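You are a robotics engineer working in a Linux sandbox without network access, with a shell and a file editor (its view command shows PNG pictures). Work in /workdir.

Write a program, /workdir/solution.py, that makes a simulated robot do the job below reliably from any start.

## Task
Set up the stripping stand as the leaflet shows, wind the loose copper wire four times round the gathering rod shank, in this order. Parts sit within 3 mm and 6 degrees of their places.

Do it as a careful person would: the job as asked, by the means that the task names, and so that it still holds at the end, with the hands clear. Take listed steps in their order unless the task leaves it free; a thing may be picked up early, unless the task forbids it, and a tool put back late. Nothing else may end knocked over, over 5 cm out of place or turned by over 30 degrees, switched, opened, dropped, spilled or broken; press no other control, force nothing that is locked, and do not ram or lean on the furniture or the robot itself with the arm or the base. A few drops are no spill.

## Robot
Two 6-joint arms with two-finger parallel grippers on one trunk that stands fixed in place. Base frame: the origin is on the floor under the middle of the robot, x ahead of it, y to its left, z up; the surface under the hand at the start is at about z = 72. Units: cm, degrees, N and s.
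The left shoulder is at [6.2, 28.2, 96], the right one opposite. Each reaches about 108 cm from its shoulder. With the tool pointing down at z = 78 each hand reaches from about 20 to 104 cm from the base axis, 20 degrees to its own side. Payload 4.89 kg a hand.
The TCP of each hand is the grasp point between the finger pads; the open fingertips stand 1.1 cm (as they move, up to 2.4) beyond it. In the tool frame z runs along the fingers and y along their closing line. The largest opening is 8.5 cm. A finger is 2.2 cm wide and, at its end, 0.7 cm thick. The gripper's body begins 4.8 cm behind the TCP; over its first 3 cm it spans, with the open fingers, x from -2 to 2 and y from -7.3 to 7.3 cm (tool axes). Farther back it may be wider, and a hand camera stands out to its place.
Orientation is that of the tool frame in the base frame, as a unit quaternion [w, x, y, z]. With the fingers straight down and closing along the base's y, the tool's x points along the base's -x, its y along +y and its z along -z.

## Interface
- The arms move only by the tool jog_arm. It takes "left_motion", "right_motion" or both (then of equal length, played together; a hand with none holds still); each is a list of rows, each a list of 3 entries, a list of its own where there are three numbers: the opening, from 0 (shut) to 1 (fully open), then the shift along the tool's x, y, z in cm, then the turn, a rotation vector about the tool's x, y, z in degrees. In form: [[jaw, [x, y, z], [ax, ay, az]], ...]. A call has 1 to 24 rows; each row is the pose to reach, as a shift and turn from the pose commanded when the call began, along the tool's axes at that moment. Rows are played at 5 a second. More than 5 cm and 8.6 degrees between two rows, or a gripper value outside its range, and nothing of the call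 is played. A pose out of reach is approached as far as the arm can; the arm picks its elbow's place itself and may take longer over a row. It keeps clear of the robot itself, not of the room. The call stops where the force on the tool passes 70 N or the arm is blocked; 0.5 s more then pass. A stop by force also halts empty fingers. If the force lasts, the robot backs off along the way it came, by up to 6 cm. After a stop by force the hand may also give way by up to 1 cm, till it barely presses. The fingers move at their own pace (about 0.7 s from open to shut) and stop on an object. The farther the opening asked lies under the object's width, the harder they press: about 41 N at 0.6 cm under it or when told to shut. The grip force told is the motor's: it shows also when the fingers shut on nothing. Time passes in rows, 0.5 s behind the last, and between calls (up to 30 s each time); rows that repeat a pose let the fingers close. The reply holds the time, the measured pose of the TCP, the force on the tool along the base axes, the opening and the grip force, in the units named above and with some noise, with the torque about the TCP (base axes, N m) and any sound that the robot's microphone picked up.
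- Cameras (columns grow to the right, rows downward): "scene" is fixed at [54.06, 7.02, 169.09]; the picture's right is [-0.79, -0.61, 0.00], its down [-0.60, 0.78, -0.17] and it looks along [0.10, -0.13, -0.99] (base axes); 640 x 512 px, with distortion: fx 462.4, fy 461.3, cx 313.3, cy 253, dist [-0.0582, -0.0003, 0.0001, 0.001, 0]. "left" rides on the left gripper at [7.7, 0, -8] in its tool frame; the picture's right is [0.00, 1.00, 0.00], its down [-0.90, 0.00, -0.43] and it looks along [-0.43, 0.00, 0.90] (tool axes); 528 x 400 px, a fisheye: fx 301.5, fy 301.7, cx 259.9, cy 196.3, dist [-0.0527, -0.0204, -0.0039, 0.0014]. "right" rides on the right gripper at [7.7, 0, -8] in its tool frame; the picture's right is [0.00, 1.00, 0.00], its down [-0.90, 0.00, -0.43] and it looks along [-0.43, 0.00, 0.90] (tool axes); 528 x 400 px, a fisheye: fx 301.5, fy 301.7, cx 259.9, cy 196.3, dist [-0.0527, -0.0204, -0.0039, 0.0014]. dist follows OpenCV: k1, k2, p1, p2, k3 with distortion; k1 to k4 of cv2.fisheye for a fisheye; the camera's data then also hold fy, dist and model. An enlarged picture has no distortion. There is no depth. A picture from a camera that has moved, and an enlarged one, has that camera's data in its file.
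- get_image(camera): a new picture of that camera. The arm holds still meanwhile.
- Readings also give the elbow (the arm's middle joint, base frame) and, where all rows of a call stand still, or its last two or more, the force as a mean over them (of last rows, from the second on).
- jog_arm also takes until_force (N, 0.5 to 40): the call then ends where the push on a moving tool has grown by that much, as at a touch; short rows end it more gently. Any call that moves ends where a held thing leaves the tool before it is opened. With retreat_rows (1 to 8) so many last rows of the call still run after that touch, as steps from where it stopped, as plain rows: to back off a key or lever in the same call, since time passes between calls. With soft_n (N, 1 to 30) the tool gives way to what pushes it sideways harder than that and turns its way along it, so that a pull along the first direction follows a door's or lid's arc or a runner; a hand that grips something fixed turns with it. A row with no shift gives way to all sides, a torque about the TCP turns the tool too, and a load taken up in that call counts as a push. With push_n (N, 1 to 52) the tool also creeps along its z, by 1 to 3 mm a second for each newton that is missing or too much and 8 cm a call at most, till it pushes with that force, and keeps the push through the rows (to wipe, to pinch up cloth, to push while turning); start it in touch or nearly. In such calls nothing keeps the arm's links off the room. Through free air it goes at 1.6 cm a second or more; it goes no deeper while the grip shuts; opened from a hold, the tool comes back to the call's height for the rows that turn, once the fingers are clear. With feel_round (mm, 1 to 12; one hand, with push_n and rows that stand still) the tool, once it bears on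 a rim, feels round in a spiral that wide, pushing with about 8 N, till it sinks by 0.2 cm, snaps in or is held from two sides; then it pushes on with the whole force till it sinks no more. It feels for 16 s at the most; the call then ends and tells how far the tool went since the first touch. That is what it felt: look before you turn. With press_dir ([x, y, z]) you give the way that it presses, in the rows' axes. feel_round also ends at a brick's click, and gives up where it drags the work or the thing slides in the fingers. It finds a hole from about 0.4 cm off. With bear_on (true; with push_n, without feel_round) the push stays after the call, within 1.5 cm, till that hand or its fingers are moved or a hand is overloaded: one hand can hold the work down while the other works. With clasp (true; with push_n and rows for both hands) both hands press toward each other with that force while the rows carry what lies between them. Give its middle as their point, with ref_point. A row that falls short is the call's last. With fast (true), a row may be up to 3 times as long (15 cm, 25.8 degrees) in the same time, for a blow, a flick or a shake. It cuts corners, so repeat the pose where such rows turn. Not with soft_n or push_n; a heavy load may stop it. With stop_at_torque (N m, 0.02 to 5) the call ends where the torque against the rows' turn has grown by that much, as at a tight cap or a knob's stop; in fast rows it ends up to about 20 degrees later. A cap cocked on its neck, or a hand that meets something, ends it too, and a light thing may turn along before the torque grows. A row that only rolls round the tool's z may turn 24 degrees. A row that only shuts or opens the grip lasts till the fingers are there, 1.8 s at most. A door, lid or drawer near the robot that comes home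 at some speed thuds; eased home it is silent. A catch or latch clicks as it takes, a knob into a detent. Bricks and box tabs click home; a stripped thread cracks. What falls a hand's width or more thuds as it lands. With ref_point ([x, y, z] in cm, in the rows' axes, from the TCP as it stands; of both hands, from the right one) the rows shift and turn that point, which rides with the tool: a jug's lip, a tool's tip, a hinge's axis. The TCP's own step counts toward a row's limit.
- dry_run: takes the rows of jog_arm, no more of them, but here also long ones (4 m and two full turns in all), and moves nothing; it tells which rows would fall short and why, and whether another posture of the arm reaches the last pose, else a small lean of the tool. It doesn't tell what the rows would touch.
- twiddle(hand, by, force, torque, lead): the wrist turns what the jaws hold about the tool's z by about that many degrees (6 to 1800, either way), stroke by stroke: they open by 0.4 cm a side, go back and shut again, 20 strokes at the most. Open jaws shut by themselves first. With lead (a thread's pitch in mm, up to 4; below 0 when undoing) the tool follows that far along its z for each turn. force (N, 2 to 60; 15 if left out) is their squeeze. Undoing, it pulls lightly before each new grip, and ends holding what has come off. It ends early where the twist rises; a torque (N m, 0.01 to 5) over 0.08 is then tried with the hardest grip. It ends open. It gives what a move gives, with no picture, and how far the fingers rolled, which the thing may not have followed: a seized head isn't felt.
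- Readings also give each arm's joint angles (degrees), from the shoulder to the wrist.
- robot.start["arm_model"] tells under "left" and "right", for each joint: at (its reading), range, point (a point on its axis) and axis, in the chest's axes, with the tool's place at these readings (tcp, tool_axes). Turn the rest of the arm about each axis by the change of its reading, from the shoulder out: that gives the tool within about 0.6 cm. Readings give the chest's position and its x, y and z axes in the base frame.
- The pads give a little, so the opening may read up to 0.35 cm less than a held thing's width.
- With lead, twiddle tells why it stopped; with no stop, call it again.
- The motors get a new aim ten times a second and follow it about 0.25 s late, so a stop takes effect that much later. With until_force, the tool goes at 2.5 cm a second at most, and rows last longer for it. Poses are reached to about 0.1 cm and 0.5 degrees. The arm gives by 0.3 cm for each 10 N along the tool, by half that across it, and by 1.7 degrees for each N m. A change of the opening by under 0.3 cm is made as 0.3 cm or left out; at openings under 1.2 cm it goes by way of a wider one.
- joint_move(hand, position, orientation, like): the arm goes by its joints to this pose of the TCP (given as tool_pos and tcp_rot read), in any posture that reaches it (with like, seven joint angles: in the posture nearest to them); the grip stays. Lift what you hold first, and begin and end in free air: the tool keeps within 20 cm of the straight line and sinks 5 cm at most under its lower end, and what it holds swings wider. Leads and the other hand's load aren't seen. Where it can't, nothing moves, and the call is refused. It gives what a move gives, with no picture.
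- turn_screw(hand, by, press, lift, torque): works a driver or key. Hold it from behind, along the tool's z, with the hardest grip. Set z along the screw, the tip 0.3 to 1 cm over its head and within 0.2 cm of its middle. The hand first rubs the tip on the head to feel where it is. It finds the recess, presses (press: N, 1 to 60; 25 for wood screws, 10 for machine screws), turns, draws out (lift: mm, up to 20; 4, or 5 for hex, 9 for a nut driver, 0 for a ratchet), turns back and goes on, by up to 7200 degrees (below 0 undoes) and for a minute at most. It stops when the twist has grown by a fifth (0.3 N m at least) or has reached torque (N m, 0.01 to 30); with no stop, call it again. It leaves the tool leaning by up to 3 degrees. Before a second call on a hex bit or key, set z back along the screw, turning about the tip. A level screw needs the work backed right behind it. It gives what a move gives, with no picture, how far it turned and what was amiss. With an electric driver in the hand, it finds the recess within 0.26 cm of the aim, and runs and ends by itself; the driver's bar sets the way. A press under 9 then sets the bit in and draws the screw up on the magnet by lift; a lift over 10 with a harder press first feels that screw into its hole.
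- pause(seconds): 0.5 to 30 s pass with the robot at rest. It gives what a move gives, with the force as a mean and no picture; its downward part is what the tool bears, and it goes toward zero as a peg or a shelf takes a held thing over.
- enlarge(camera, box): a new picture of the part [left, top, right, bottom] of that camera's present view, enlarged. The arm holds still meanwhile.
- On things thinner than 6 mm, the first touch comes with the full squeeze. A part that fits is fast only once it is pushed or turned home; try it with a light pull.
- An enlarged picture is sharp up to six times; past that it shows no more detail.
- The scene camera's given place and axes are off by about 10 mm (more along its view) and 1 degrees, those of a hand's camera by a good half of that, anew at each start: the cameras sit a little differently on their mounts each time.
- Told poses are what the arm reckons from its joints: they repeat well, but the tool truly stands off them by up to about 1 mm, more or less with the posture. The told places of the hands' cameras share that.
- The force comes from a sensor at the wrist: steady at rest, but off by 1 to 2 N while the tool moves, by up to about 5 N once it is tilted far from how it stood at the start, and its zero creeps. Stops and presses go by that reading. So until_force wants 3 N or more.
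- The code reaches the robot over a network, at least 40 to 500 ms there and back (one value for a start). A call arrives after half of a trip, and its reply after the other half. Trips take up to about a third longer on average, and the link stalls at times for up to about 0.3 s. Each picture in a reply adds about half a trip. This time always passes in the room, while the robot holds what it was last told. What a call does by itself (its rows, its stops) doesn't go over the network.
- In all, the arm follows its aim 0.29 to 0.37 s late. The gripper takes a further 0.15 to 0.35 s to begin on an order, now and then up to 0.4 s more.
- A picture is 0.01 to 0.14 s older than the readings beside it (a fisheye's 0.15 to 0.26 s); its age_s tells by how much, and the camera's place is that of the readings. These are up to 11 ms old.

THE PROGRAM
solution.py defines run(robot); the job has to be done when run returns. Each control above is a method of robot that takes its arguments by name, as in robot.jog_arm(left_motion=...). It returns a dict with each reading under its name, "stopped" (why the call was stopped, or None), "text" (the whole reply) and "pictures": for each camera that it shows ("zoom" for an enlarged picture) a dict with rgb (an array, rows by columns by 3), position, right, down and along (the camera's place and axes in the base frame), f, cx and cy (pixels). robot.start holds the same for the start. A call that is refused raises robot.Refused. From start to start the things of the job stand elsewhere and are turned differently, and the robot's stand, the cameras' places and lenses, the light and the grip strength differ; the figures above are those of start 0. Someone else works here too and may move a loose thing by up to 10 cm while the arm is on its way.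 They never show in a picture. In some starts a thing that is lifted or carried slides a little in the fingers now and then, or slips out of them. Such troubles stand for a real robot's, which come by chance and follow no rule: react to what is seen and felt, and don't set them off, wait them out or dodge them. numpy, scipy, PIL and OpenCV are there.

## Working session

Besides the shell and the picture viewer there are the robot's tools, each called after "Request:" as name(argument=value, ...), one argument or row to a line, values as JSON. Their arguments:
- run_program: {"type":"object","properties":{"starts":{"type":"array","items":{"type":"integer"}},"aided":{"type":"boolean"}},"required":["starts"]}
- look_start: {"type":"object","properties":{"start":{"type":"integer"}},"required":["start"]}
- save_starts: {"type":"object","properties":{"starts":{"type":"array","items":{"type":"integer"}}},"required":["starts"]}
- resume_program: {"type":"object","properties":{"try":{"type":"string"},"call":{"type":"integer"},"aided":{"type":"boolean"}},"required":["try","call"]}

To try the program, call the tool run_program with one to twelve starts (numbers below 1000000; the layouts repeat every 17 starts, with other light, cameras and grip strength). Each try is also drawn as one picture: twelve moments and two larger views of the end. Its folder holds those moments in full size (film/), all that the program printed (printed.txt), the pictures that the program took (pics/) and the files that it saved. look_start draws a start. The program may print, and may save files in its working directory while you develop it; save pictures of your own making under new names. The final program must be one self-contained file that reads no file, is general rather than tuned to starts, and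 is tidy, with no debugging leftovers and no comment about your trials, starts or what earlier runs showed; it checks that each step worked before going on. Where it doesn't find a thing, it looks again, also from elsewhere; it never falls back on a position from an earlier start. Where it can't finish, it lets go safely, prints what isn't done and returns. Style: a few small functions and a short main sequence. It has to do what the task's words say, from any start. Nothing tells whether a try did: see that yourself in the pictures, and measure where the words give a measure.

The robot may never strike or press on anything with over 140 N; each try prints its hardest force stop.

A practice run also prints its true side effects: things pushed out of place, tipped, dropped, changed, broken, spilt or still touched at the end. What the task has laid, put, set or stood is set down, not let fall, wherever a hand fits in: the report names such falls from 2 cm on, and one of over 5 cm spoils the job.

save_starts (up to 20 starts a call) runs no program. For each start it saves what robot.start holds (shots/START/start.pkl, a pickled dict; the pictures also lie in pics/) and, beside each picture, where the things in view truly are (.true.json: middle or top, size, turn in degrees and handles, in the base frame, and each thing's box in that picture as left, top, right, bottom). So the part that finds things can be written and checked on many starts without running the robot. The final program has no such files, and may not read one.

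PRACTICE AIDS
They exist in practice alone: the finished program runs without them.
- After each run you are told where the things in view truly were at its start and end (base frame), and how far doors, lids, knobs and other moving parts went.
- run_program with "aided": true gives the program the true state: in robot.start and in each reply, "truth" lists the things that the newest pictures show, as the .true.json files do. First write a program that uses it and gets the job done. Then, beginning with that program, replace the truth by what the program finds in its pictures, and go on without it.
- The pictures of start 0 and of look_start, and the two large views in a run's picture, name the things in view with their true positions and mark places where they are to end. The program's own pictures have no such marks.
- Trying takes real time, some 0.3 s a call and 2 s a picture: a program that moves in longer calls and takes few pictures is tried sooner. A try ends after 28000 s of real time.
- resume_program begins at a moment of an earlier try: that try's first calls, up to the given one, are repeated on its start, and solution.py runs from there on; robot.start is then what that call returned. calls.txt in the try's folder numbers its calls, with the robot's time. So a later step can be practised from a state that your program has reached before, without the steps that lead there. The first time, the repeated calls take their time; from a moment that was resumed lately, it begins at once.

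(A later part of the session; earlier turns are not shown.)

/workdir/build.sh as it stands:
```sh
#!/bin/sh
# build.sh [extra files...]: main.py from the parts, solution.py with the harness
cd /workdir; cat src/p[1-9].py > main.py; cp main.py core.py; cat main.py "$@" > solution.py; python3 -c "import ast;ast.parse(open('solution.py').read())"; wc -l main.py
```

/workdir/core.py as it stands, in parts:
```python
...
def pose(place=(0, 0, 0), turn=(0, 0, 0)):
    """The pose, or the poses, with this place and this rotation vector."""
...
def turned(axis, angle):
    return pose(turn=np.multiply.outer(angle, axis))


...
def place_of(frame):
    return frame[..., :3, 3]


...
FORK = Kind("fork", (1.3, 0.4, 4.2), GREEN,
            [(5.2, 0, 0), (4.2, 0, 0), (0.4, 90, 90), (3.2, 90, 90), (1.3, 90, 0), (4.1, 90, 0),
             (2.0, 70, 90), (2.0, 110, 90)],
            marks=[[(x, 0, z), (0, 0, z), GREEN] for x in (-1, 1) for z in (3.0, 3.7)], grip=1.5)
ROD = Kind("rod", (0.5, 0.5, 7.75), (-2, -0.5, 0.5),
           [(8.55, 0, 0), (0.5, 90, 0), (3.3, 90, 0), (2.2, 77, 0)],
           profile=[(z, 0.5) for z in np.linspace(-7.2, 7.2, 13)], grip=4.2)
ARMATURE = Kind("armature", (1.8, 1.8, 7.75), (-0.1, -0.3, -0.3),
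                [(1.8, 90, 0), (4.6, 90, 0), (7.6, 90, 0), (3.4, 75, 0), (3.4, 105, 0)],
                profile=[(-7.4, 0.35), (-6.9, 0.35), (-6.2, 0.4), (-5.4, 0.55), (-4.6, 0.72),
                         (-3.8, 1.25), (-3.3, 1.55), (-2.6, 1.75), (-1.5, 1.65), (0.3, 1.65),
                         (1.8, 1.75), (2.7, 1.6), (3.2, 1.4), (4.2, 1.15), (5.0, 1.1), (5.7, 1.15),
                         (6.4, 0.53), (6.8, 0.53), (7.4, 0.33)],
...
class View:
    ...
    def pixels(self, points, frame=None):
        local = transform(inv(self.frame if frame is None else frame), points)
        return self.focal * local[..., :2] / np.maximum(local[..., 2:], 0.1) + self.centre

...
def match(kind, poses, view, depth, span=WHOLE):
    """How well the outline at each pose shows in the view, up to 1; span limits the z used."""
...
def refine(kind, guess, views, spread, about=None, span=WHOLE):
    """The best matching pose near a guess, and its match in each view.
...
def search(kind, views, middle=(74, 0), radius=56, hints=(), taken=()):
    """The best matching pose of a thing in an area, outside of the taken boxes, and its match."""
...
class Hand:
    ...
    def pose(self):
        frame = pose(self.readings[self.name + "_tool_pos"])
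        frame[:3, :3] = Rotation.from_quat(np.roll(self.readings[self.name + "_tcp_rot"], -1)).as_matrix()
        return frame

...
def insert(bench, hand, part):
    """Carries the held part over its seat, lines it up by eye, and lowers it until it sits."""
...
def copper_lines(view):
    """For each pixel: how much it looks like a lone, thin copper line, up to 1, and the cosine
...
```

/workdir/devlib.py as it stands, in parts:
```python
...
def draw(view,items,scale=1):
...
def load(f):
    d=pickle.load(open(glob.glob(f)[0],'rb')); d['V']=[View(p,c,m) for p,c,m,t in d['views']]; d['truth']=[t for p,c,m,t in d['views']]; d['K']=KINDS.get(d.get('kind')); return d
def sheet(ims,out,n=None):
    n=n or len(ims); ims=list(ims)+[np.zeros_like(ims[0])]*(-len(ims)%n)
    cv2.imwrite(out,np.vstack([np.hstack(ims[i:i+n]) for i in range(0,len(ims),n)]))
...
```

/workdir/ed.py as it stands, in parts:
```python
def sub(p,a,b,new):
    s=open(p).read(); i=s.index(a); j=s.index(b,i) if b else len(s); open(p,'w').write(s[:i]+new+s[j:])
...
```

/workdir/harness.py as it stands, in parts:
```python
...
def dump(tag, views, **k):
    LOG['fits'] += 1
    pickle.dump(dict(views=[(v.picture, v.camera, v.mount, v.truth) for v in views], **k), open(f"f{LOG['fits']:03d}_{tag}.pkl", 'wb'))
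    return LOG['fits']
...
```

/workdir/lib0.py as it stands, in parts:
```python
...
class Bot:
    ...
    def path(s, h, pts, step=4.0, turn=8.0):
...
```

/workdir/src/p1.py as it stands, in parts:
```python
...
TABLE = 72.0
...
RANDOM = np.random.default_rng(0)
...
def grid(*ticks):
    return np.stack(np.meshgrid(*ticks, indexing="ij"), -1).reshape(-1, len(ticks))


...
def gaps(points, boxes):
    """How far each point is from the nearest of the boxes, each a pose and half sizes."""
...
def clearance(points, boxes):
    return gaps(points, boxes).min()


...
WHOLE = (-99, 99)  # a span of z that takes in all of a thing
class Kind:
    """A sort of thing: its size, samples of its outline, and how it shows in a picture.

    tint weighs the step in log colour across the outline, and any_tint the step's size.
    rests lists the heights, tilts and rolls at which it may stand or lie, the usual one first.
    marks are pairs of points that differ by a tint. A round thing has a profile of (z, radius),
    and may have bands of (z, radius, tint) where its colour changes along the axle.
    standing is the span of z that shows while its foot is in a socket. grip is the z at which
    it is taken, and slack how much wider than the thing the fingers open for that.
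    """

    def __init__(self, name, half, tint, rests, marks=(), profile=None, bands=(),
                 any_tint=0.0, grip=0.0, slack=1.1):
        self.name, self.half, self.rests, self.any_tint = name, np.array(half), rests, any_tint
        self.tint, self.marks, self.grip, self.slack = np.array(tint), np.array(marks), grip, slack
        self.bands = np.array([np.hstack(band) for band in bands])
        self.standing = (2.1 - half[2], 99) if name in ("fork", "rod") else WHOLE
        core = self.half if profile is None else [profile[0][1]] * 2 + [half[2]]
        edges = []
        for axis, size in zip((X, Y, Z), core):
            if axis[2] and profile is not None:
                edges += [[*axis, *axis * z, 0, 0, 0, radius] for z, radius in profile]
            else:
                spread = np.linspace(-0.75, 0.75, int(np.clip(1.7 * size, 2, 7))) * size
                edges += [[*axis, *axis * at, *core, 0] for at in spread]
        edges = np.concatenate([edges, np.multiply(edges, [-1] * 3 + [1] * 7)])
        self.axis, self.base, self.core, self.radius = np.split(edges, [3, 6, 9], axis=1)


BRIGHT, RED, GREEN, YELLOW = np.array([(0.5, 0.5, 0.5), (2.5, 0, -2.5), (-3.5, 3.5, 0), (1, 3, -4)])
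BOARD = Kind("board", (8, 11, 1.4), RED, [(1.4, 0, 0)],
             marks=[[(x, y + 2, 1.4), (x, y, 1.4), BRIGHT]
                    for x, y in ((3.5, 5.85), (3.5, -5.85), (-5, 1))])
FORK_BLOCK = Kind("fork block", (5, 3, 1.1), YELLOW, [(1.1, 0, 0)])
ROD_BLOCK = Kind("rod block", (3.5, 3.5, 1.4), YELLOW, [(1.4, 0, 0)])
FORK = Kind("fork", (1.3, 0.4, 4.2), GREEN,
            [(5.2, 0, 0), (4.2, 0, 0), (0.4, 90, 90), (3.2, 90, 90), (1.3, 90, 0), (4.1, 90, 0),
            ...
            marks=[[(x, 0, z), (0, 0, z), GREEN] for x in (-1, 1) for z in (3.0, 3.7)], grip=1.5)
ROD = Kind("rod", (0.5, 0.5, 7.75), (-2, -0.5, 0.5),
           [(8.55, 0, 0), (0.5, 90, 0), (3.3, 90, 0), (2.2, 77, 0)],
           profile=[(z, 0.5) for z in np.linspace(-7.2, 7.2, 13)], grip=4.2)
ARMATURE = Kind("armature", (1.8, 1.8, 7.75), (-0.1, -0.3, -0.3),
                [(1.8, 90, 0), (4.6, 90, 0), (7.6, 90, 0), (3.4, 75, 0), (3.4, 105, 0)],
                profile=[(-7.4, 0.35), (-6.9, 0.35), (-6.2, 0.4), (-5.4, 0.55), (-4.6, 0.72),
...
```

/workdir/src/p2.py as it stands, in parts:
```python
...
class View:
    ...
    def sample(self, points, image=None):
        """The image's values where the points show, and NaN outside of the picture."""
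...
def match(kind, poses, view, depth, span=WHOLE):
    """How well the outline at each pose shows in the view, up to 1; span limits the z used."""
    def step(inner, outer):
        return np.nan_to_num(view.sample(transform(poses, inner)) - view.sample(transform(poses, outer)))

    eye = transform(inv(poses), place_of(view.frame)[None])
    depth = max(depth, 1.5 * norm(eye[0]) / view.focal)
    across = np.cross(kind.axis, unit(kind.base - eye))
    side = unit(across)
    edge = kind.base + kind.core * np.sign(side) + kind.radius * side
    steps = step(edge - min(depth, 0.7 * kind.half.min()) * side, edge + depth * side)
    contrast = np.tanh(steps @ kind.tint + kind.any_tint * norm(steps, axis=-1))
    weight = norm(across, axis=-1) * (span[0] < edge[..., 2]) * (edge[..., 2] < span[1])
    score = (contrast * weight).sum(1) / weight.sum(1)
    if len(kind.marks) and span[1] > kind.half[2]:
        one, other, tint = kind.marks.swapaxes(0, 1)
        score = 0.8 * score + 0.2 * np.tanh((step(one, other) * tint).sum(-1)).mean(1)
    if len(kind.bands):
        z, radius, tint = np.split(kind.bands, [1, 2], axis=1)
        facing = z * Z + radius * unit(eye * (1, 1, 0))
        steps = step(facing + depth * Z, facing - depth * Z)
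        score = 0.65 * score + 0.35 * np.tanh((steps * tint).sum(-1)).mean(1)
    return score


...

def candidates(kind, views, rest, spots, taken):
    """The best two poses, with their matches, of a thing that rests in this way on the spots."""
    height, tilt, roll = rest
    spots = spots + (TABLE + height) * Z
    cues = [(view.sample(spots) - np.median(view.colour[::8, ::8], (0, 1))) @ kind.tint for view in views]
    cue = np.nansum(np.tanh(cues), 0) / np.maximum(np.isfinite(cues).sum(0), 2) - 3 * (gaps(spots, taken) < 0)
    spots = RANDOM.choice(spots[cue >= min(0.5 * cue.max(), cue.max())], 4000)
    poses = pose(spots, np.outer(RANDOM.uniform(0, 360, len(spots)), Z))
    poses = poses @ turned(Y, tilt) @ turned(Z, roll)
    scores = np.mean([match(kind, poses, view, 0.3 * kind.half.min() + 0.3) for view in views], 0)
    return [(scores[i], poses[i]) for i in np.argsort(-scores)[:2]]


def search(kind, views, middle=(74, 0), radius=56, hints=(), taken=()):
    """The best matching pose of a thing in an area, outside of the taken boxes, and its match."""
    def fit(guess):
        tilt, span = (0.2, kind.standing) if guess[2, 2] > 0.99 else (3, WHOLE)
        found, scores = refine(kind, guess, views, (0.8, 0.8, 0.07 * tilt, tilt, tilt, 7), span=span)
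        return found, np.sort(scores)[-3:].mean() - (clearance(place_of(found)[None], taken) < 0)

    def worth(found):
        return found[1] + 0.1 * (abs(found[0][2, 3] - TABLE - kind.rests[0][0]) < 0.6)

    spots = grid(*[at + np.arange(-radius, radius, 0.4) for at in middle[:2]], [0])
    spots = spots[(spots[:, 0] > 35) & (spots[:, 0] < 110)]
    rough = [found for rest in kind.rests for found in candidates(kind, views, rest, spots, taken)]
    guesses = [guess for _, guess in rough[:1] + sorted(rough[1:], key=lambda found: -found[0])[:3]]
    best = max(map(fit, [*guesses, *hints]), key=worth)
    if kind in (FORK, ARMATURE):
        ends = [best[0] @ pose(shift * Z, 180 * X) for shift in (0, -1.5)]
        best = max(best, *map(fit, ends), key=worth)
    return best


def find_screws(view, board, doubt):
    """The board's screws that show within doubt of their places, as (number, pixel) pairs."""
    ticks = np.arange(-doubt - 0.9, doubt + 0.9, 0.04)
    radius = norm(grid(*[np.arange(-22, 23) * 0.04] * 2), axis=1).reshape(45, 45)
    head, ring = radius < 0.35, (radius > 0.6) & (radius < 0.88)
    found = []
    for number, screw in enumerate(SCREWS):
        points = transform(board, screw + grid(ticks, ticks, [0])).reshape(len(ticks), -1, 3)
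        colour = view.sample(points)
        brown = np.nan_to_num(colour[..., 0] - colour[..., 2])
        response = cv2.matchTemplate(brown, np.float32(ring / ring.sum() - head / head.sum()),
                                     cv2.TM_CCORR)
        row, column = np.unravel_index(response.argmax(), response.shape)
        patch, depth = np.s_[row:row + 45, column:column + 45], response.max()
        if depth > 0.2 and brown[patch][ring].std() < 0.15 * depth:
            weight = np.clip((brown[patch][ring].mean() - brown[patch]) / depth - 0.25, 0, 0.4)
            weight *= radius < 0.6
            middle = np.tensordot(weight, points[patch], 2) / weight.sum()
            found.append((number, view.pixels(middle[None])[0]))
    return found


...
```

View /workdir/tmp/a.png

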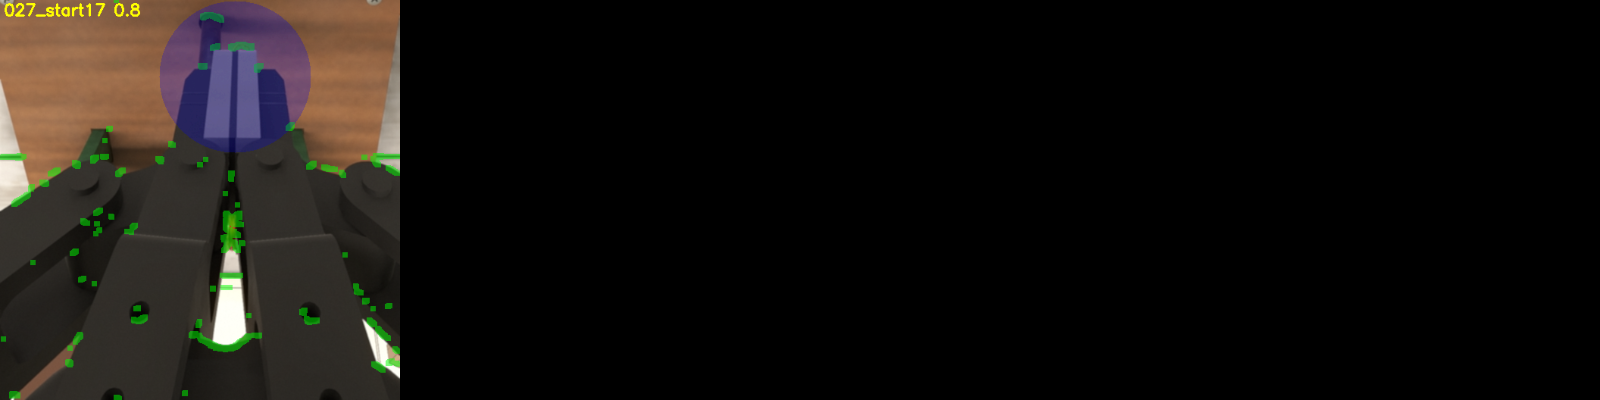

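```bash
cd /workdir && cat > tmp/hh.py <<'P'
import sys; sys.path.insert(0,'.')
from devlib import *
def score(view, tip, th):
    strength, level, _ = copper_lines(view).transpose(2, 0, 1)
    marks = cv2.dilate(np.uint8((strength > th) & (level > 0) & (view.rgb[...,0] > 1.3*view.rgb[...,2]+8)), np.ones((7, 7)))
    _, labels, stats, _ = cv2.connectedComponentsWithStats(marks)
    scale = view.focal / norm(tip - place_of(view.frame))
    near = cv2.circle(np.zeros_like(marks), view.pixels(tip[None])[0].astype(int), int(2.2 * scale), 1, -1)
    return stats[labels[near & marks > 0], cv2.CC_STAT_WIDTH].max(initial=0) / scale, marks, near
ims=[]
for f in sorted(glob.glob('runs/*/f*held.pkl')):
    d=load(f); v=d['V'][0]; s,m,n=score(v,d['tip'],.25)
    print(f[5:16],f[-13:-9],f'{s:.1f}',end=' | ')
    if s<3.5 or '029_' in f:
        im=draw(v,[]); ims.append(cv2.resize(im,(400,400))); im[m>0]=im[m>0]//2+(0,127,0); im[n>0]=im[n>0]//4*3+(60,0,0); cv2.putText(im,f'{f[5:16]} {s:.1f}',(5,20),0,.7,(0,255,255),2); ims.append(cv2.resize(im,(400,400)))
sheet(ims[:12],'tmp/a.png',4)
P
OMP_NUM_THREADS=1 python3 tmp/hh.py
```

```text
027_start17 f001 9.8 | 027_start17 f002 9.2 | 027_start17 f003 10.2 | 027_start17 f004 8.4 | 027_start17 f005 8.2 | 027_start17 f006 5.9 | 027_start17 f007 4.7 | 027_start17 f008 0.8 | 029_start28 f002 1.0 | 031_start34 f040 8.1 | 031_start35 f026 8.9 | 031_start35 f027 9.7 | 031_start35 f028 9.2 | 031_start35 f029 9.7 | 031_start35 f030 8.0 | 031_start35 f034 6.7 | 031_start35 f035 4.2 | 031_start35 f040 4.2 | 031_start40 f026 7.8 | 031_start40 f027 8.1 | 031_start40 f028 8.4 | 031_start40 f029 8.1 | 031_start42 f028 9.1 | 031_start42 f029 8.7 | 031_start42 f030 9.8 | 031_start42 f031 6.0 | 031_start42 f034 7.8 | 031_start46 f048 10.6 | 031_start46 f049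 8.8 | 031_start46 f050 11.1 | 031_start46 f051 8.9 | 031_start46 f052 8.4 | 031_start46 f055 5.8 | 031_start46 f058 5.1 | 031_start47 f026 9.6 | 031_start47 f027 10.3 | 031_start47 f028 10.0 | 031_start47 f029 9.8 | 031_start47 f030 8.5 | 031_start47 f033 6.8 | 031_start47 f034 4.9 | 031_start49 f028 11.1 | 031_start49 f031 7.5 | 031_start49 f035 6.7 | 031_start49 f036 9.0 | 
```

View /workdir/tmp/a.png

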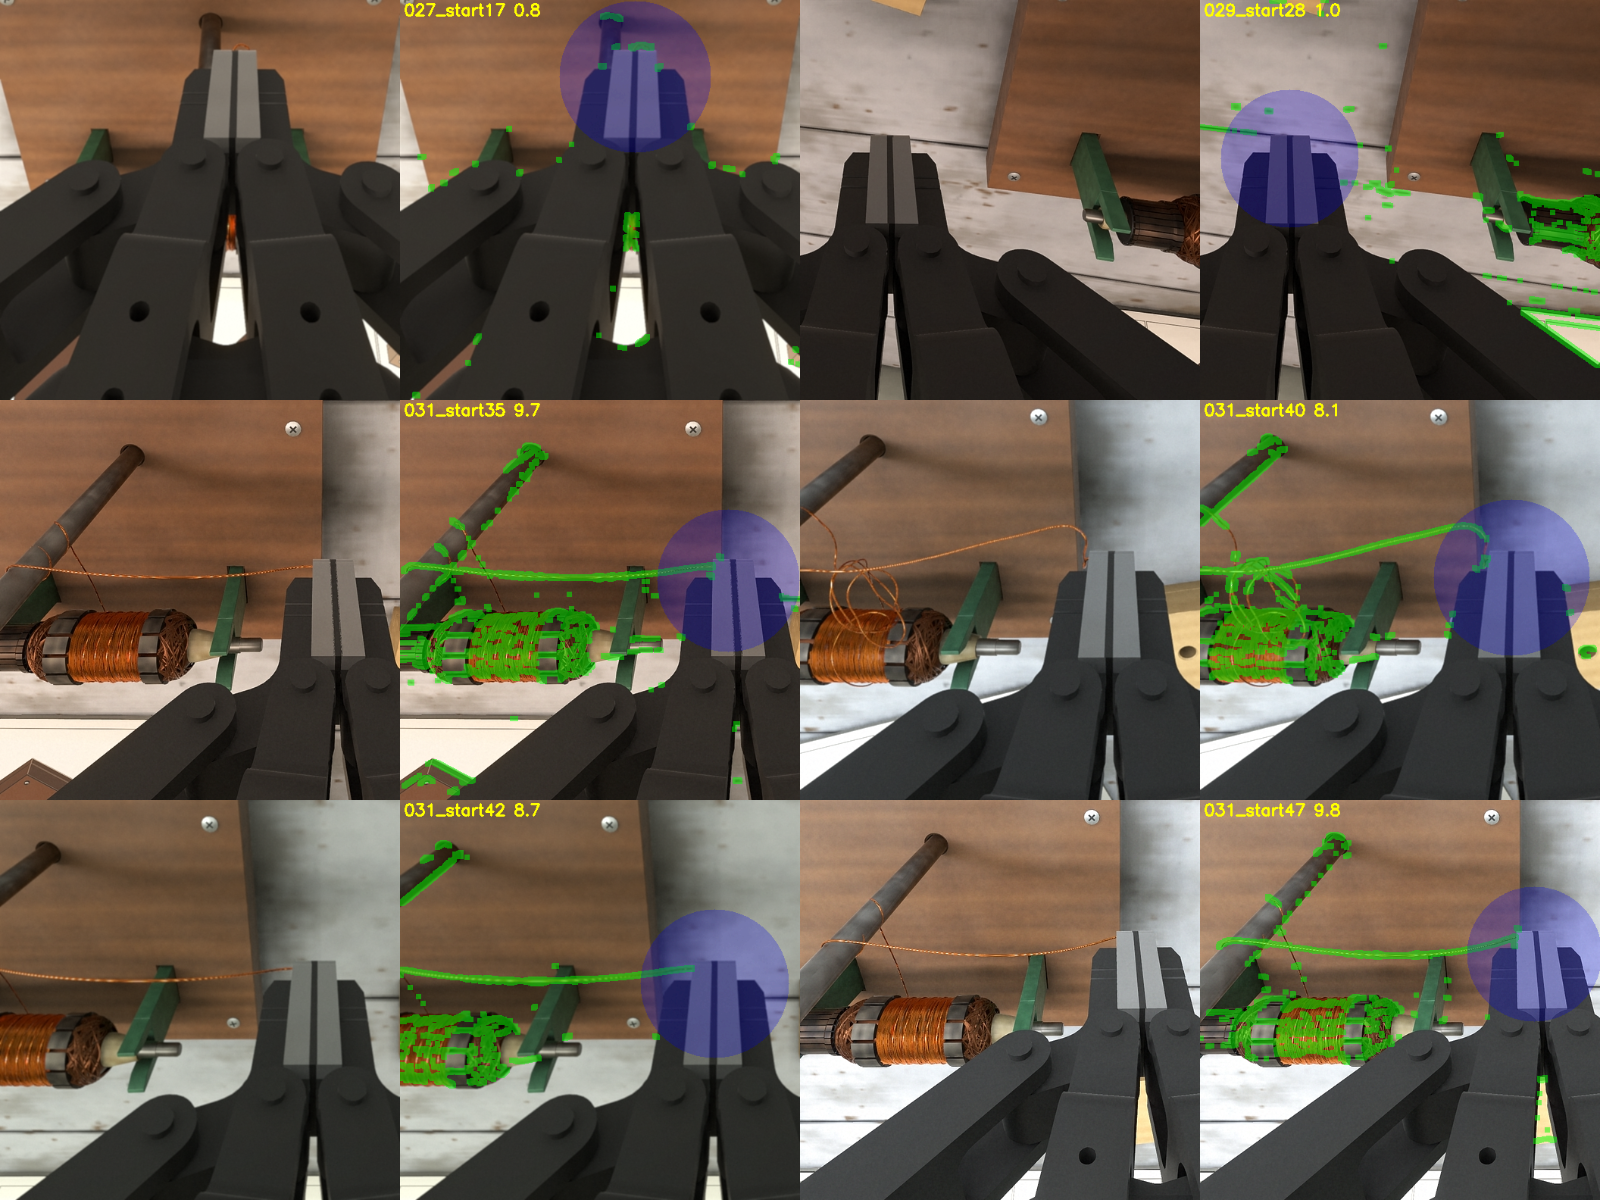

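```bash
cd /workdir && cat > tmp/ii.py <<'P'
import sys; sys.path.insert(0,'.')
from devlib import *
for f in sorted(glob.glob('runs/031*/f*wire.pkl')):
    d=load(f); out=[]
    for k,s in list(zip((FORK,FORK,ROD,ARMATURE),d['seats']))[2:3]:
        for rep in range(2):
            T,sc=refine(k,s,d['V'],(0.3,0.3,0.3,3,3,3),span=k.standing); out.append(f'{place_of(T-s).round(2)} {sc.mean():.2f}')
    print(f[5:21],*out)
P
OMP_NUM_THREADS=1 python3 tmp/ii.py; sed -n '/seat rod/,$p' runs/031_start38/log.txt | cut -c1-190
```

```text
031_start34/f039 [-0.    0.03 -0.23] 0.57 [ 0.01  0.05 -0.25] 0.58
031_start35/f025 [ 0.02  0.05 -0.18] 0.60 [ 0.01  0.04 -0.18] 0.61
031_start35/f033 [ 0.11  0.01 -0.21] 0.59 [ 0.11  0.01 -0.2 ] 0.60
031_start35/f039 [ 0.2  -0.   -0.18] 0.57 [ 0.2  -0.01 -0.18] 0.58
031_start35/f044 [ 0.03  0.02 -0.17] 0.55 [ 0.04  0.04 -0.18] 0.57
031_start40/f025 [ 0.07 -0.17 -0.23] 0.55 [ 0.    0.04 -0.34] 0.58
031_start40/f033 [ 0.01 -0.07 -0.25] 0.53 [ 0.01 -0.08 -0.28] 0.52
031_start40/f035 [ 0.12 -0.18 -0.79] 0.52 [ 0.01 -0.05 -0.31] 0.52
031_start42/f027 [-0.01  0.03 -0.16] 0.56 [-0.01  0.02 -0.17] 0.56
031_start42/f033 [-0.01 -0.01 -0.27] 0.55 [-0.02 -0.01 -0.25] 0.56
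031_start42/f037 [-0.   -0.01 -0.21] 0.57 [-0.01 -0.   -0.18] 0.57
031_start46/f047 [-0.01  0.02 -0.24] 0.59 [-0.01  0.   -0.21] 0.61
031_start46/f054 [-0.01 -0.02 -0.26] 0.54 [-0.01 -0.01 -0.23] 0.54
031_start46/f057 [ 0.06 -0.05 -0.23] 0.58 [ 0.07 -0.06 -0.31] 0.58
031_start46/f060 [ 0.01  0.06 -0.32] 0.54 [ 0.02  0.05 -0.3 ] 0.54
031_start47/f025 [ 0.02  0.07 -0.16] 0.60 [ 0.03  0.08 -0.23] 0.61
031_start47/f032 [-0.01 -0.03 -0.29] 0.57 [-0.01 -0.01 -0.26] 0.57
031_start47/f036 [-0.01  0.01 -0.22] 0.59 [-0.02  0.02 -0.29] 0.59
031_start49/f027 [ 0.    0.01 -0.15] 0.58 [-0.    0.03 -0.14] 0.58
031_start49/f030 [ 0.1  -0.25 -0.19] 0.45 [ 0.07 -0.2  -0.2 ] 0.45
031_start49/f034 [ 0.04 -0.03 -0.21] 0.56 [ 0.04 -0.03 -0.21] 0.56
[72|197] ===== seat rod
[77|212] search15 rod 0.78 [93.19 23.42 80.53] z [-0.01  0.    1.  ] err [-0.01  0.02  0.03] true yaw -78.0 tilt 0
[77|212] plan left w 1.0 pick yaw -3 lean [-0. -6.  0.] place yaw -25 lean [-3. -5.  0.] 0.4s
[79|216]   fit16 rod [0.71] moved [ 0.21 -0.01  0.01] [-0.2 -2.6 -0. ] err [0.2  0.01 0.04] true yaw -78.0 tilt 0
[81|222]   feel left short 0.06 [-0.4, -0.4, 0.1] 2.11
[84|226]    ! stopped in row 10 (left hand): the held thing left the tool; the commanded pose is now the measured one []
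[95|251] search17 rod 0.52 [75.44  2.28 74.05] z [-0.11  0.97  0.21] err [-4.56 -7.42 -1.25] true yaw 159.0 tilt 90
[95|251] search18 armature 0.72 [74.36 19.29 73.82] z [-0.78 -0.63 -0.  ] err [ 0.16 -0.11  0.02] true yaw -141.0 tilt 0
[100|271] search19 rod 0.29 [75.43  2.97 73.75] z [-0.07  0.99  0.14] err [-4.57 -6.73 -1.55] true yaw 159.0 tilt 90
[109|293] search20 rod 0.55 [75.49  3.37 74.09] z [-0.11 -0.96  0.27] err [-4.51 -6.33 -1.21] true yaw 159.0 tilt 90
[109|293] search21 armature 0.73 [74.28 19.34 73.83] z [-0.78 -0.62 -0.01] err [ 0.08 -0.06  0.03] true yaw -141.0 tilt 0
[114|313] search22 rod 0.30 [75.36  3.86 73.9 ] z [-0.13 -0.97  0.22] err [-4.64 -5.84 -1.4 ] true yaw 159.0 tilt 90
[123|335] search23 rod 0.49 [103.84  15.17  72.49] z [-0.16  0.99 -0.03] err [23.84  5.47 -2.81] true yaw 159.0 tilt 90
[123|335] search24 armature 0.74 [74.27 19.35 73.78] z [-0.78 -0.62 -0.01] err [ 0.07 -0.05 -0.02] true yaw -141.0 tilt 0
[128|354] search25 rod 0.46 [104.12  14.61  72.43] z [-0.18  0.98  0.  ] err [24.12  4.91 -2.87] true yaw 159.0 tilt 90
[128|354] no plan
[128|354] no plan
[128|354] no plan
[128|354] no plan
[128|354] no plan
[128|354] no plan
[131|371]   feel left short 0.90 [-0.7, -0.6, -1.4] 0.0
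[132|371]    push: None  [100.17, 8.9, 74.49]
[143|400] search26 rod 0.51 [75.39  2.73 74.07] z [-0.11  0.97  0.21] err [-4.61 -6.97 -1.23] true yaw 159.0 tilt 90
[143|400] search27 armature 0.72 [74.3  19.28 73.84] z [-0.78 -0.63 -0.01] err [ 0.1  -0.12  0.04] true yaw -141.0 tilt 0
[148|420] search28 rod 0.30 [75.39  2.81 73.87] z [-0.09  0.98  0.18] err [-4.61 -6.89 -1.43] true yaw 159.0 tilt 90
[157|442] search29 rod 0.50 [75.43 -2.13 74.26] z [-0.07  0.98  0.21] err [ -4.57 -11.83  -1.04] true yaw 159.0 tilt 90
[157|442] search30 armature 0.74 [74.3  19.35 73.78] z [-0.78 -0.62 -0.01] err [ 0.1  -0.05 -0.02] true yaw -141.0 tilt 0
[161|458] search31 rod 0.23 [75.41 -2.18 80.55] z [ 0. -0.  1.] err [ -4.59 -11.88   5.25] true yaw 159.0 tilt 90
[171|482] search32 rod 0.53 [75.51  3.34 74.12] z [-0.1  -0.96  0.26] err [-4.49 -6.36 -1.18] true yaw 159.0 tilt 90
[171|482] search33 armature 0.73 [74.28 19.35 73.83] z [-0.78 -0.63 -0.01] err [ 0.08 -0.05  0.03] true yaw -141.0 tilt 0
[176|502] search34 rod 0.29 [75.25  4.01 74.13] z [-0.14 -0.96  0.24] err [-4.75 -5.69 -1.17] true yaw 159.0 tilt 90
[185|522] search35 rod 0.49 [75.35 -0.68 74.13] z [-0.1   0.97  0.2 ] err [ -4.65 -10.38  -1.17] true yaw 159.0 tilt 90
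[185|522] search36 armature 0.71 [74.33 19.27 73.88] z [-0.78 -0.63 -0.  ] err [ 0.13 -0.13  0.08] true yaw -141.0 tilt 0
[190|540] search37 rod 0.25 [75.27 -1.37 80.55] z [-0.  0.  1.] err [ -4.73 -11.07   5.25] true yaw 159.0 tilt 90
[200|564] search38 rod 0.50 [103.94  15.22  72.51] z [ 0.15 -0.99  0.02] err [23.94  5.52 -2.79] true yaw 159.0 tilt 90
[200|564] search39 armature 0.74 [74.3  19.35 73.81] z [-0.78 -0.62 -0.01] err [ 0.1  -0.05  0.01] true yaw -141.0 tilt 0
[205|583] search40 rod 0.45 [104.06  15.61  72.42] z [ 0.19 -0.98 -0.01] err [24.06  5.91 -2.88] true yaw 159.0 tilt 90
[205|583] no plan
[205|583] no plan
[205|583] no plan
[205|583] no plan
[205|583] no plan
[205|583] no plan
[208|600]   feel left short 1.18 [-1.2, -1.3, 0.0] 0.0
[209|600]    push: None  [100.2, 9.89, 74.46]
[219|628] search41 rod 0.52 [75.44  1.27 74.2 ] z [-0.09 -0.97  0.22] err [-4.56 -8.43 -1.1 ] true yaw 159.0 tilt 90
[219|628] search42 armature 0.73 [74.27 19.35 73.81] z [-0.78 -0.63 -0.01] err [ 0.07 -0.05  0.01] true yaw -141.0 tilt 0
[224|648] search43 rod 0.29 [75.41  4.22 73.85] z [-0.12 -0.97  0.19] err [-4.59 -5.48 -1.45] true yaw 159.0 tilt 90
[235|680] end real 574s pictures 85
```

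```bash
cd /workdir && python3 - <<'P'
from devlib import *
d=load('runs/031_start38/f017_search.pkl')
print(d['a'],{k:(len(v)) for k,v in d['k'].items()})
for yaw in (159,159+90):
    T=pose((80,9.7,75.3),yaw*Z)@turned(Y,90)
    print(yaw,[round(float(match(ROD,T[None],v,0.15)[0]),2) for v in d['V']], refine(ROD,T,d['V'],(.8,.8,.2,3,3,7))[1])
sheet([draw(v,[]) for v in d['V']],'tmp/a.png',2)
P
```

```text
() {'hints': 2, 'taken': 3}
159 [-0.05, -0.07, -0.05, -0.05] [0.24706897 0.14096038 0.18210834 0.16898987]
249 [-0.01, 0.39, 0.59, 0.31] [0.29991608 0.44515923 0.49434458 0.43962149]
```

View /workdir/tmp/a.png

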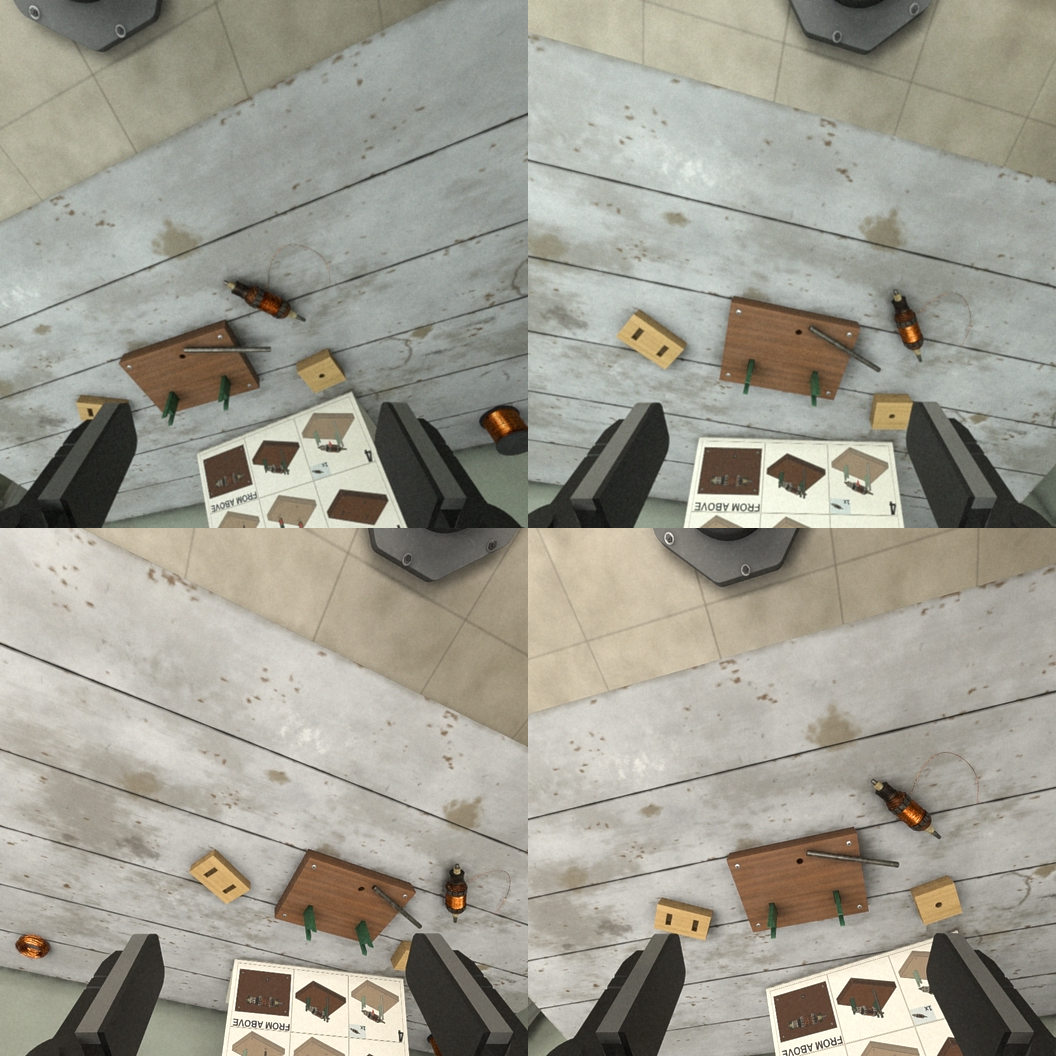

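```bash
cd /workdir
cat > ts.py <<'P'
from devlib import *
import sys
NAMES = {'fork': 'stand fork', 'rod': 'gathering rod', 'armature': 'scorched armature'}
def cases():
    for f in sorted(glob.glob('runs/*/f*search.pkl')):
        try: d=pickle.load(open(f,'rb'))
        except Exception as e: continue
        if d['kind'] not in NAMES: continue
        tr=[t for v in d['views'][::-1] for t in (v[3] or []) if t['name']==NAMES[d['kind']]]
        if not tr: continue
        yield f,d,tr
if __name__=='__main__':
    out=[]
    for f,d,tr in cases():
        t=min(tr,key=lambda t:norm(place_of(d['T'])-t['centre']))
        z=t['centre'][2]; usual={'fork':77.2,'rod':80.5,'armature':73.8}[d['kind']]
        out.append((f,d['kind'],abs(z-usual)>.15,len(d['views']),t['centre'],t.get('yaw'),t.get('tilt'),round(float(norm(place_of(d['T'])-t['centre'])),1)))
    pickle.dump(out,open('tmp/cases.pkl','wb'))
    print(len(out))
    seen=set()
    for o in out:
        k=(o[0][:16],o[1],tuple(o[4]))
        if (o[2] or o[7]>.6) and k not in seen: seen.add(k); print(o[0][5:21],*o[1:])
P
python3 ts.py
```

```text
323
018_start17/f040 armature True 4 [77.4, -4.8, 79.6] -90.0 23 6.1
018_start21/f031 rod False 4 [93.1, 23.5, 80.5] -78.0 0 33.0
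019_start46/f007 fork True 4 [74.0, 8.6, 75.2] 92.0 90 0.3
019_start46/f051 fork True 4 [73.4, -13.4, 73.3] -83.0 90 0.2
020_start46/f001 fork True 2 [74.5, -15.0, 72.4] 6.0 90 0.1
020_start46/f002 fork True 2 [76.3, -21.6, 72.4] 6.0 90 7.1
021_start46/f001 fork True 2 [73.4, -13.4, 73.3] -83.0 90 0.1
023_start46/f001 fork True 2 [73.4, -13.4, 73.3] -83.0 90 0.1
023_start46/f002 fork True 4 [76.6, -18.7, 72.4] 7.0 90 0.2
023_start46/f006 fork True 4 [75.0, -25.3, 72.4] 6.0 90 0.3
023_start46/f013 fork True 4 [72.4, -8.4, 75.2] -67.0 90 0.2
024_start46/f001 fork True 2 [73.4, -13.4, 73.3] -83.0 90 0.1
024_start46/f002 fork True 4 [76.6, -18.1, 72.4] 0.0 90 0.2
024_start46/f007 fork True 4 [70.7, -29.1, 72.4] -135.0 90 0.1
024_start46/f012 fork True 4 [64.9, -25.6, 73.3] -53.0 90 0.3
024_start46/f017 fork True 4 [64.9, -25.5, 73.3] -53.0 90 0.2
024_start46/f022 fork True 4 [65.0, -25.5, 73.3] -53.0 90 0.2
025_start46/f001 fork True 2 [73.4, -13.4, 73.3] -83.0 90 0.1
025_start46/f002 fork True 4 [74.2, -14.6, 72.4] 0.0 90 0.2
025_start46/f006 fork True 4 [74.3, -21.4, 72.4] 1.0 90 0.3
025_start46/f025 fork True 4 [74.6, -21.4, 72.4] 1.0 90 0.2
025_start46/f044 fork True 4 [75.0, -21.2, 72.4] 0.0 90 0.2
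025_start46/f049 fork True 4 [76.3, -20.8, 72.4] 9.0 90 0.2
031_start34/f024 armature True 4 [77.4, -1.9, 80.7] -87.0 57 1.6
031_start38/f017 rod True 4 [80.0, 9.7, 75.3] 159.0 90 8.8
031_start46/f010 fork True 4 [69.7, -20.3, 72.4] -68.0 90 0.3
```

```bash
cd /workdir && cat ed.py; python3 - <<'P'
from devlib import *
ims=[]
for f in ['runs/031_start34/f024_search.pkl','runs/031_start34/f025_search.pkl','runs/031_start38/f019_search.pkl']:
    d=load(f); ims+=[draw(v,[(d['K'],d['T'])]) for v in d['V'][:2]]
sheet(ims,'tmp/a.png',3)
P
```

```text
def sub(p,a,b,new):
    s=open(p).read(); i=s.index(a); j=s.index(b,i) if b else len(s); open(p,'w').write(s[:i]+new+s[j:])
def rep(p,a,new):
    s=open(p).read(); assert s.count(a)==1,(a,s.count(a)); open(p,'w').write(s.replace(a,new))
```

View /workdir/tmp/a.png

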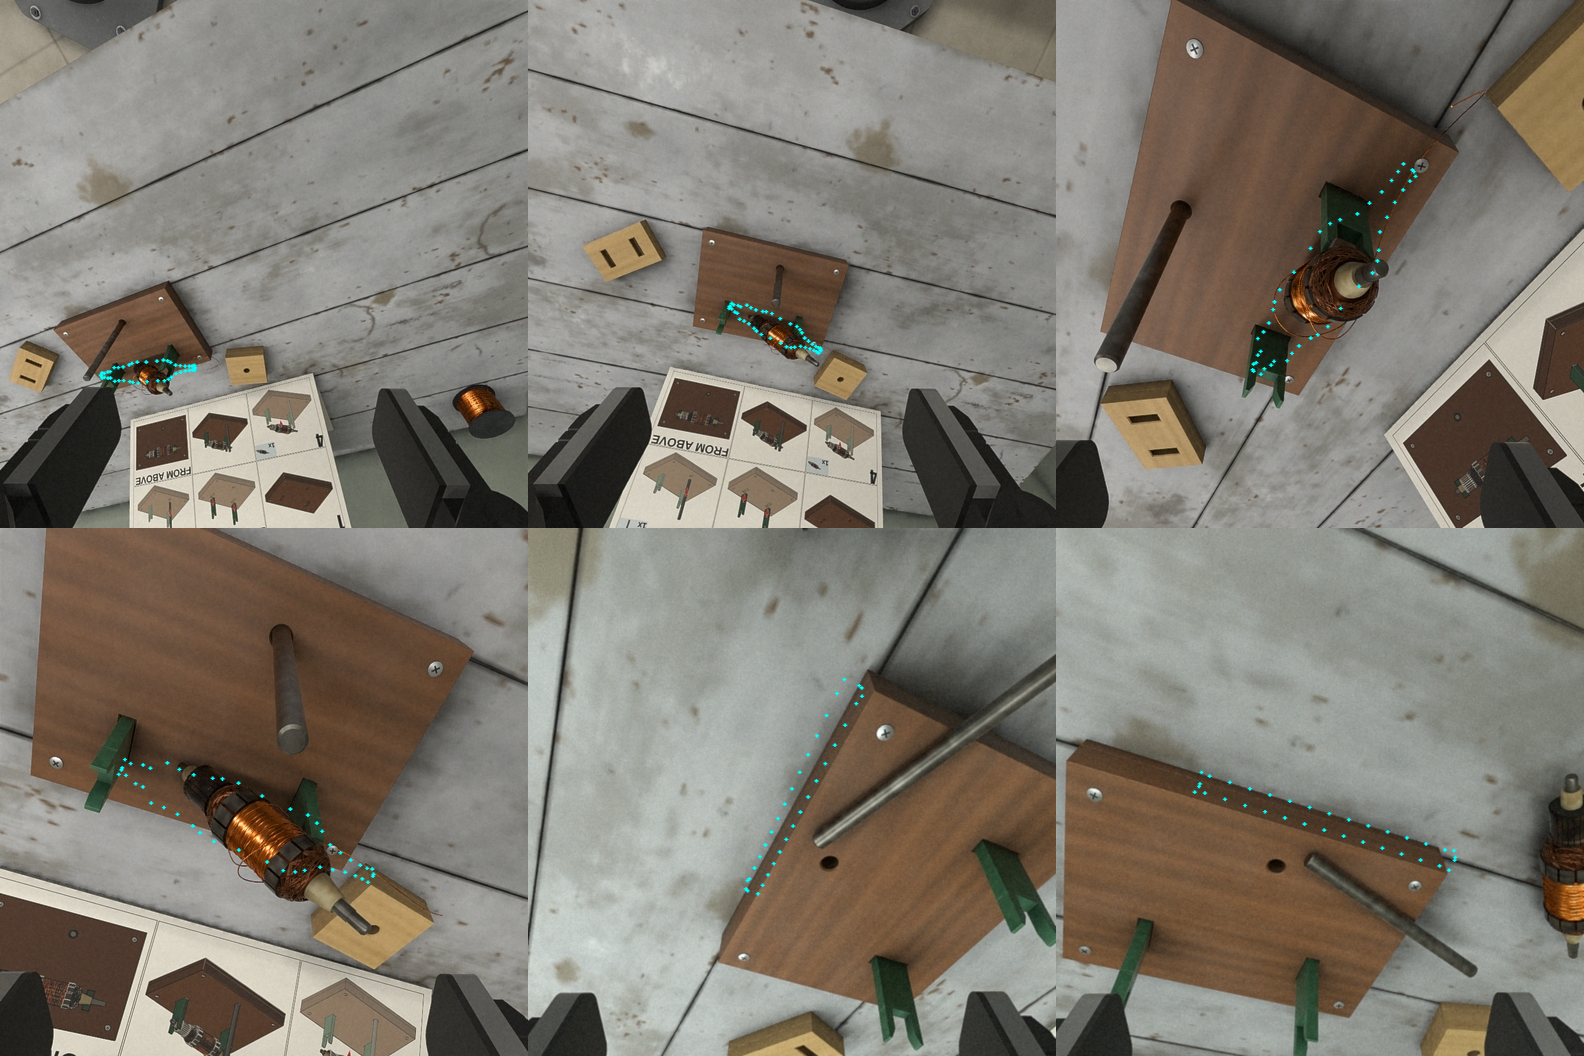

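```bash
cd /workdir && cp -r src src_v5 && python3 - <<'P'
from ed import *
rep('src/p1.py','''    tint weighs the step in log colour across the outline, and any_tint the step's size.''','''    Each of its tints weighs the step in log colour across the outline, any_tint the step's size.''')
rep('src/p1.py','def __init__(self, name, half, tint, rests,','def __init__(self, name, half, tints, rests,')
rep('src/p1.py','self.tint, self.marks, self.grip, self.slack = np.array(tint), np.array(marks), grip, slack','self.tints, self.marks, self.grip, self.slack = np.array(tints).T, np.array(marks), grip, slack')
rep('src/p1.py','(8, 11, 1.4), RED,','(8, 11, 1.4), [RED],')
rep('src/p1.py','(5, 3, 1.1), YELLOW,','(5, 3, 1.1), [YELLOW],')
rep('src/p1.py','(3.5, 3.5, 1.4), YELLOW,','(3.5, 3.5, 1.4), [YELLOW],')
rep('src/p1.py','(1.3, 0.4, 4.2), GREEN,','(1.3, 0.4, 4.2), [GREEN],')
rep('src/p1.py','7.75), (-2, -0.5, 0.5),','7.75), [(-2, -0.5, 0.5), -RED],')
rep('src/p1.py','[(8.55, 0, 0), (0.5, 90, 0), (3.3, 90, 0), (2.2, 77, 0)]','[(8.55, 0, 0), (0.5, 90, 0), (3.3, 90, 0), (2.2, 77, 0), (5.5, 68, 0)]')
rep('src/p1.py','7.75), (-0.1, -0.3, -0.3),','7.75), [(-0.1, -0.3, -0.3)],')
rep('src/p1.py','[(1.8, 90, 0), (4.6, 90, 0), (7.6, 90, 0), (3.4, 75, 0), (3.4, 105, 0)],','''[(1.8, 90, 0), (4.6, 90, 0), (7.6, 90, 0), (3.4, 75, 0), (3.4, 105, 0),
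                 (6.3, 66, 0), (6.3, 114, 0), (8.5, 45, 0), (8.5, 135, 0)],''')
rep('src/p2.py','''    contrast = np.tanh(steps @ kind.tint + kind.any_tint * norm(steps, axis=-1))
''','''    contrast = np.tanh((steps @ kind.tints).max(-1) + kind.any_tint * norm(steps, axis=-1))
    if kind is ROD:  # any dark edge is like one side of it
        contrast = np.minimum(contrast, np.roll(contrast, contrast.shape[1] // 2, 1)) * 0.7 + 0.3 * contrast
''')
sub('src/p2.py','def candidates(','def find_screws','''def candidates(kind, views, rest, spots, taken):
    """The best two poses, with their matches, of a thing that rests in this way on the spots."""
    height, tilt, roll = rest
    spots = spots + (TABLE + height) * Z
    cues = [(view.sample(spots) - np.median(view.colour[::8, ::8], (0, 1))) @ kind.tints[:, 0] for view in views]
    cue = np.nansum(np.tanh(cues), 0) / np.maximum(np.isfinite(cues).sum(0), 2) - 3 * (gaps(spots, taken) < 0)
    tries = RANDOM.choice(spots[cue >= min(0.5 * cue.max(), cue.max())], 4000)
    tries = np.c_[tries, RANDOM.uniform(0, 360, len(tries))]
    for count in (100, 30, 2):
        poses = pose(tries[:, :3], tries[:, 3:] * Z) @ turned(Y, tilt) @ turned(Z, roll)
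        scores = np.mean([match(kind, poses, view, 0.3 * kind.half.min() + 0.3) for view in views], 0)
        best = np.argsort(-scores)[:count]
        tries = np.repeat(tries[best], 15, 0) + RANDOM.normal(0, (0.6, 0.6, 0, 6), (15 * count, 4))
    return [(scores[i], poses[i]) for i in best]


def search(kind, views, middle=(74, 0), radius=56, hints=(), taken=()):
    """The best matching pose of a thing in an area, outside of the taken boxes, and its match."""
    def fit(guess):
        upright = abs(guess[2, 2])
        tilt, span = (0.2, kind.standing) if upright > 0.99 else (3 + 6 * (upright > 0.15), WHOLE)
        found, scores = refine(kind, guess, views, (0.8, 0.8, 0.07 * tilt, tilt, tilt, 7), span=span)
        return found, np.sort(scores)[-3:].mean() - (clearance(place_of(found)[None], taken) < 0)

    def worth(found):
        return found[1] + 0.1 * (abs(found[0][2, 3] - TABLE - kind.rests[0][0]) < 0.6)

    spots = grid(*[at + np.arange(-radius, radius, 0.4) for at in middle[:2]], [0])
    spots = spots[(spots[:, 0] > 35) & (spots[:, 0] < 110)]
    rough = [found for rest in kind.rests for found in candidates(kind, views, rest, spots, taken)]
    guesses = [guess for _, guess in rough[:1] + sorted(rough[1:], key=lambda found: -found[0])[:4]]
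    best = max(map(fit, [*guesses, *hints]), key=worth)
    if kind in (FORK, ARMATURE):
        ends = [best[0] @ pose(shift * Z, 180 * X) for shift in (0, -1.5)]
        best = max(best, *map(fit, ends), key=worth)
    return best


''')
P
./build.sh; cat > ts2.py <<'P'
from ts import *
import multiprocessing as mp, random
def one(f):
    d=load(f); t0=time.time()
    tr=[t for v in d['views'][::-1] for t in (v[3] or []) if t['name']==NAMES[d['kind']]]
    T,s=search(d['K'],d['V'],*d['a'],**d['k'])
    t=min(tr,key=lambda t:norm(place_of(T)-t['centre']))
    return f[5:21],d['kind'],len(d['V']),t['centre'],round(float(s),2),(place_of(T)-t['centre']).round(2).tolist(),T[:3,2].round(2).tolist(),round(time.time()-t0,1)
if __name__=='__main__':
    C=pickle.load(open('tmp/cases.pkl','rb')); random.seed(int(sys.argv[2]))
    odd=[c[0] for c in C if (c[2] or c[7]>.6) and not (c[0].startswith('runs/02') and random.random()<.6)]
    odd=[f for f in odd if '031_start38' not in f or f[-14:-11] in ('017','019','020','022','023','029','031')]
    usual=random.sample([c[0] for c in C if not(c[2] or c[7]>.6)],int(sys.argv[1]))
    with mp.Pool(2) as p:
        R=p.map(one,odd+usual)
    for r in R[:len(odd)]:
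        if r[1]!='fork' or norm(r[5])>.4: print(*r)
    for k in NAMES:
        for n in (2,4):
            Q=[r for r in R[len(odd):] if r[1]==k and r[2]==n]
            if Q: print(k,n,len(Q),'score',min(r[4] for r in Q),max(r[4] for r in Q),'err',np.abs([r[5] for r in Q]).max(0),'t',max(r[7] for r in Q))
P
time OMP_NUM_THREADS=1 OPENBLAS_NUM_THREADS=1 python3 ts2.py 60 0
```

```text
1053 main.pymultiprocessing.pool.RemoteTraceback: 
"""
Traceback (most recent call last):
  File "/workdir/ts2.py", line 6, in one
    T,s=search(d['K'],d['V'],*d['a'],**d['k'])
        ~~~~~~^^^^^^^^^^^^^^^^^^^^^^^^^^^^^^^^
  File "/workdir/core.py", line 266, in search
    rough = [found for rest in kind.rests for found in candidates(kind, views, rest, spots, taken)]
                                                       ~~~~~~~~~~^^^^^^^^^^^^^^^^^^^^^^^^^^^^^^^^^
  File "/workdir/core.py", line 242, in candidates
    cue = np.nansum(np.tanh(cues), 0) / np.maximum(np.isfinite(cues).sum(0), 2) - 3 * (gaps(spots, taken) < 0)
                                                                                       ~~~~^^^^^^^^^^^^^^
  File "/workdir/core.py", line 86, in gaps
    for frame, half in boxes:
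        ^^^^^^^^^^^
ValueError: too many values to unpack (expected 2)
"""

The above exception was the direct cause of the following exception:

Traceback (most recent call last):
  File "/workdir/ts2.py", line 15, in <module>
    R=p.map(one,odd+usual)
ValueError: too many values to unpack (expected 2)

real	2m33.789s
user	4m5.238s
sys	0m17.230s
```

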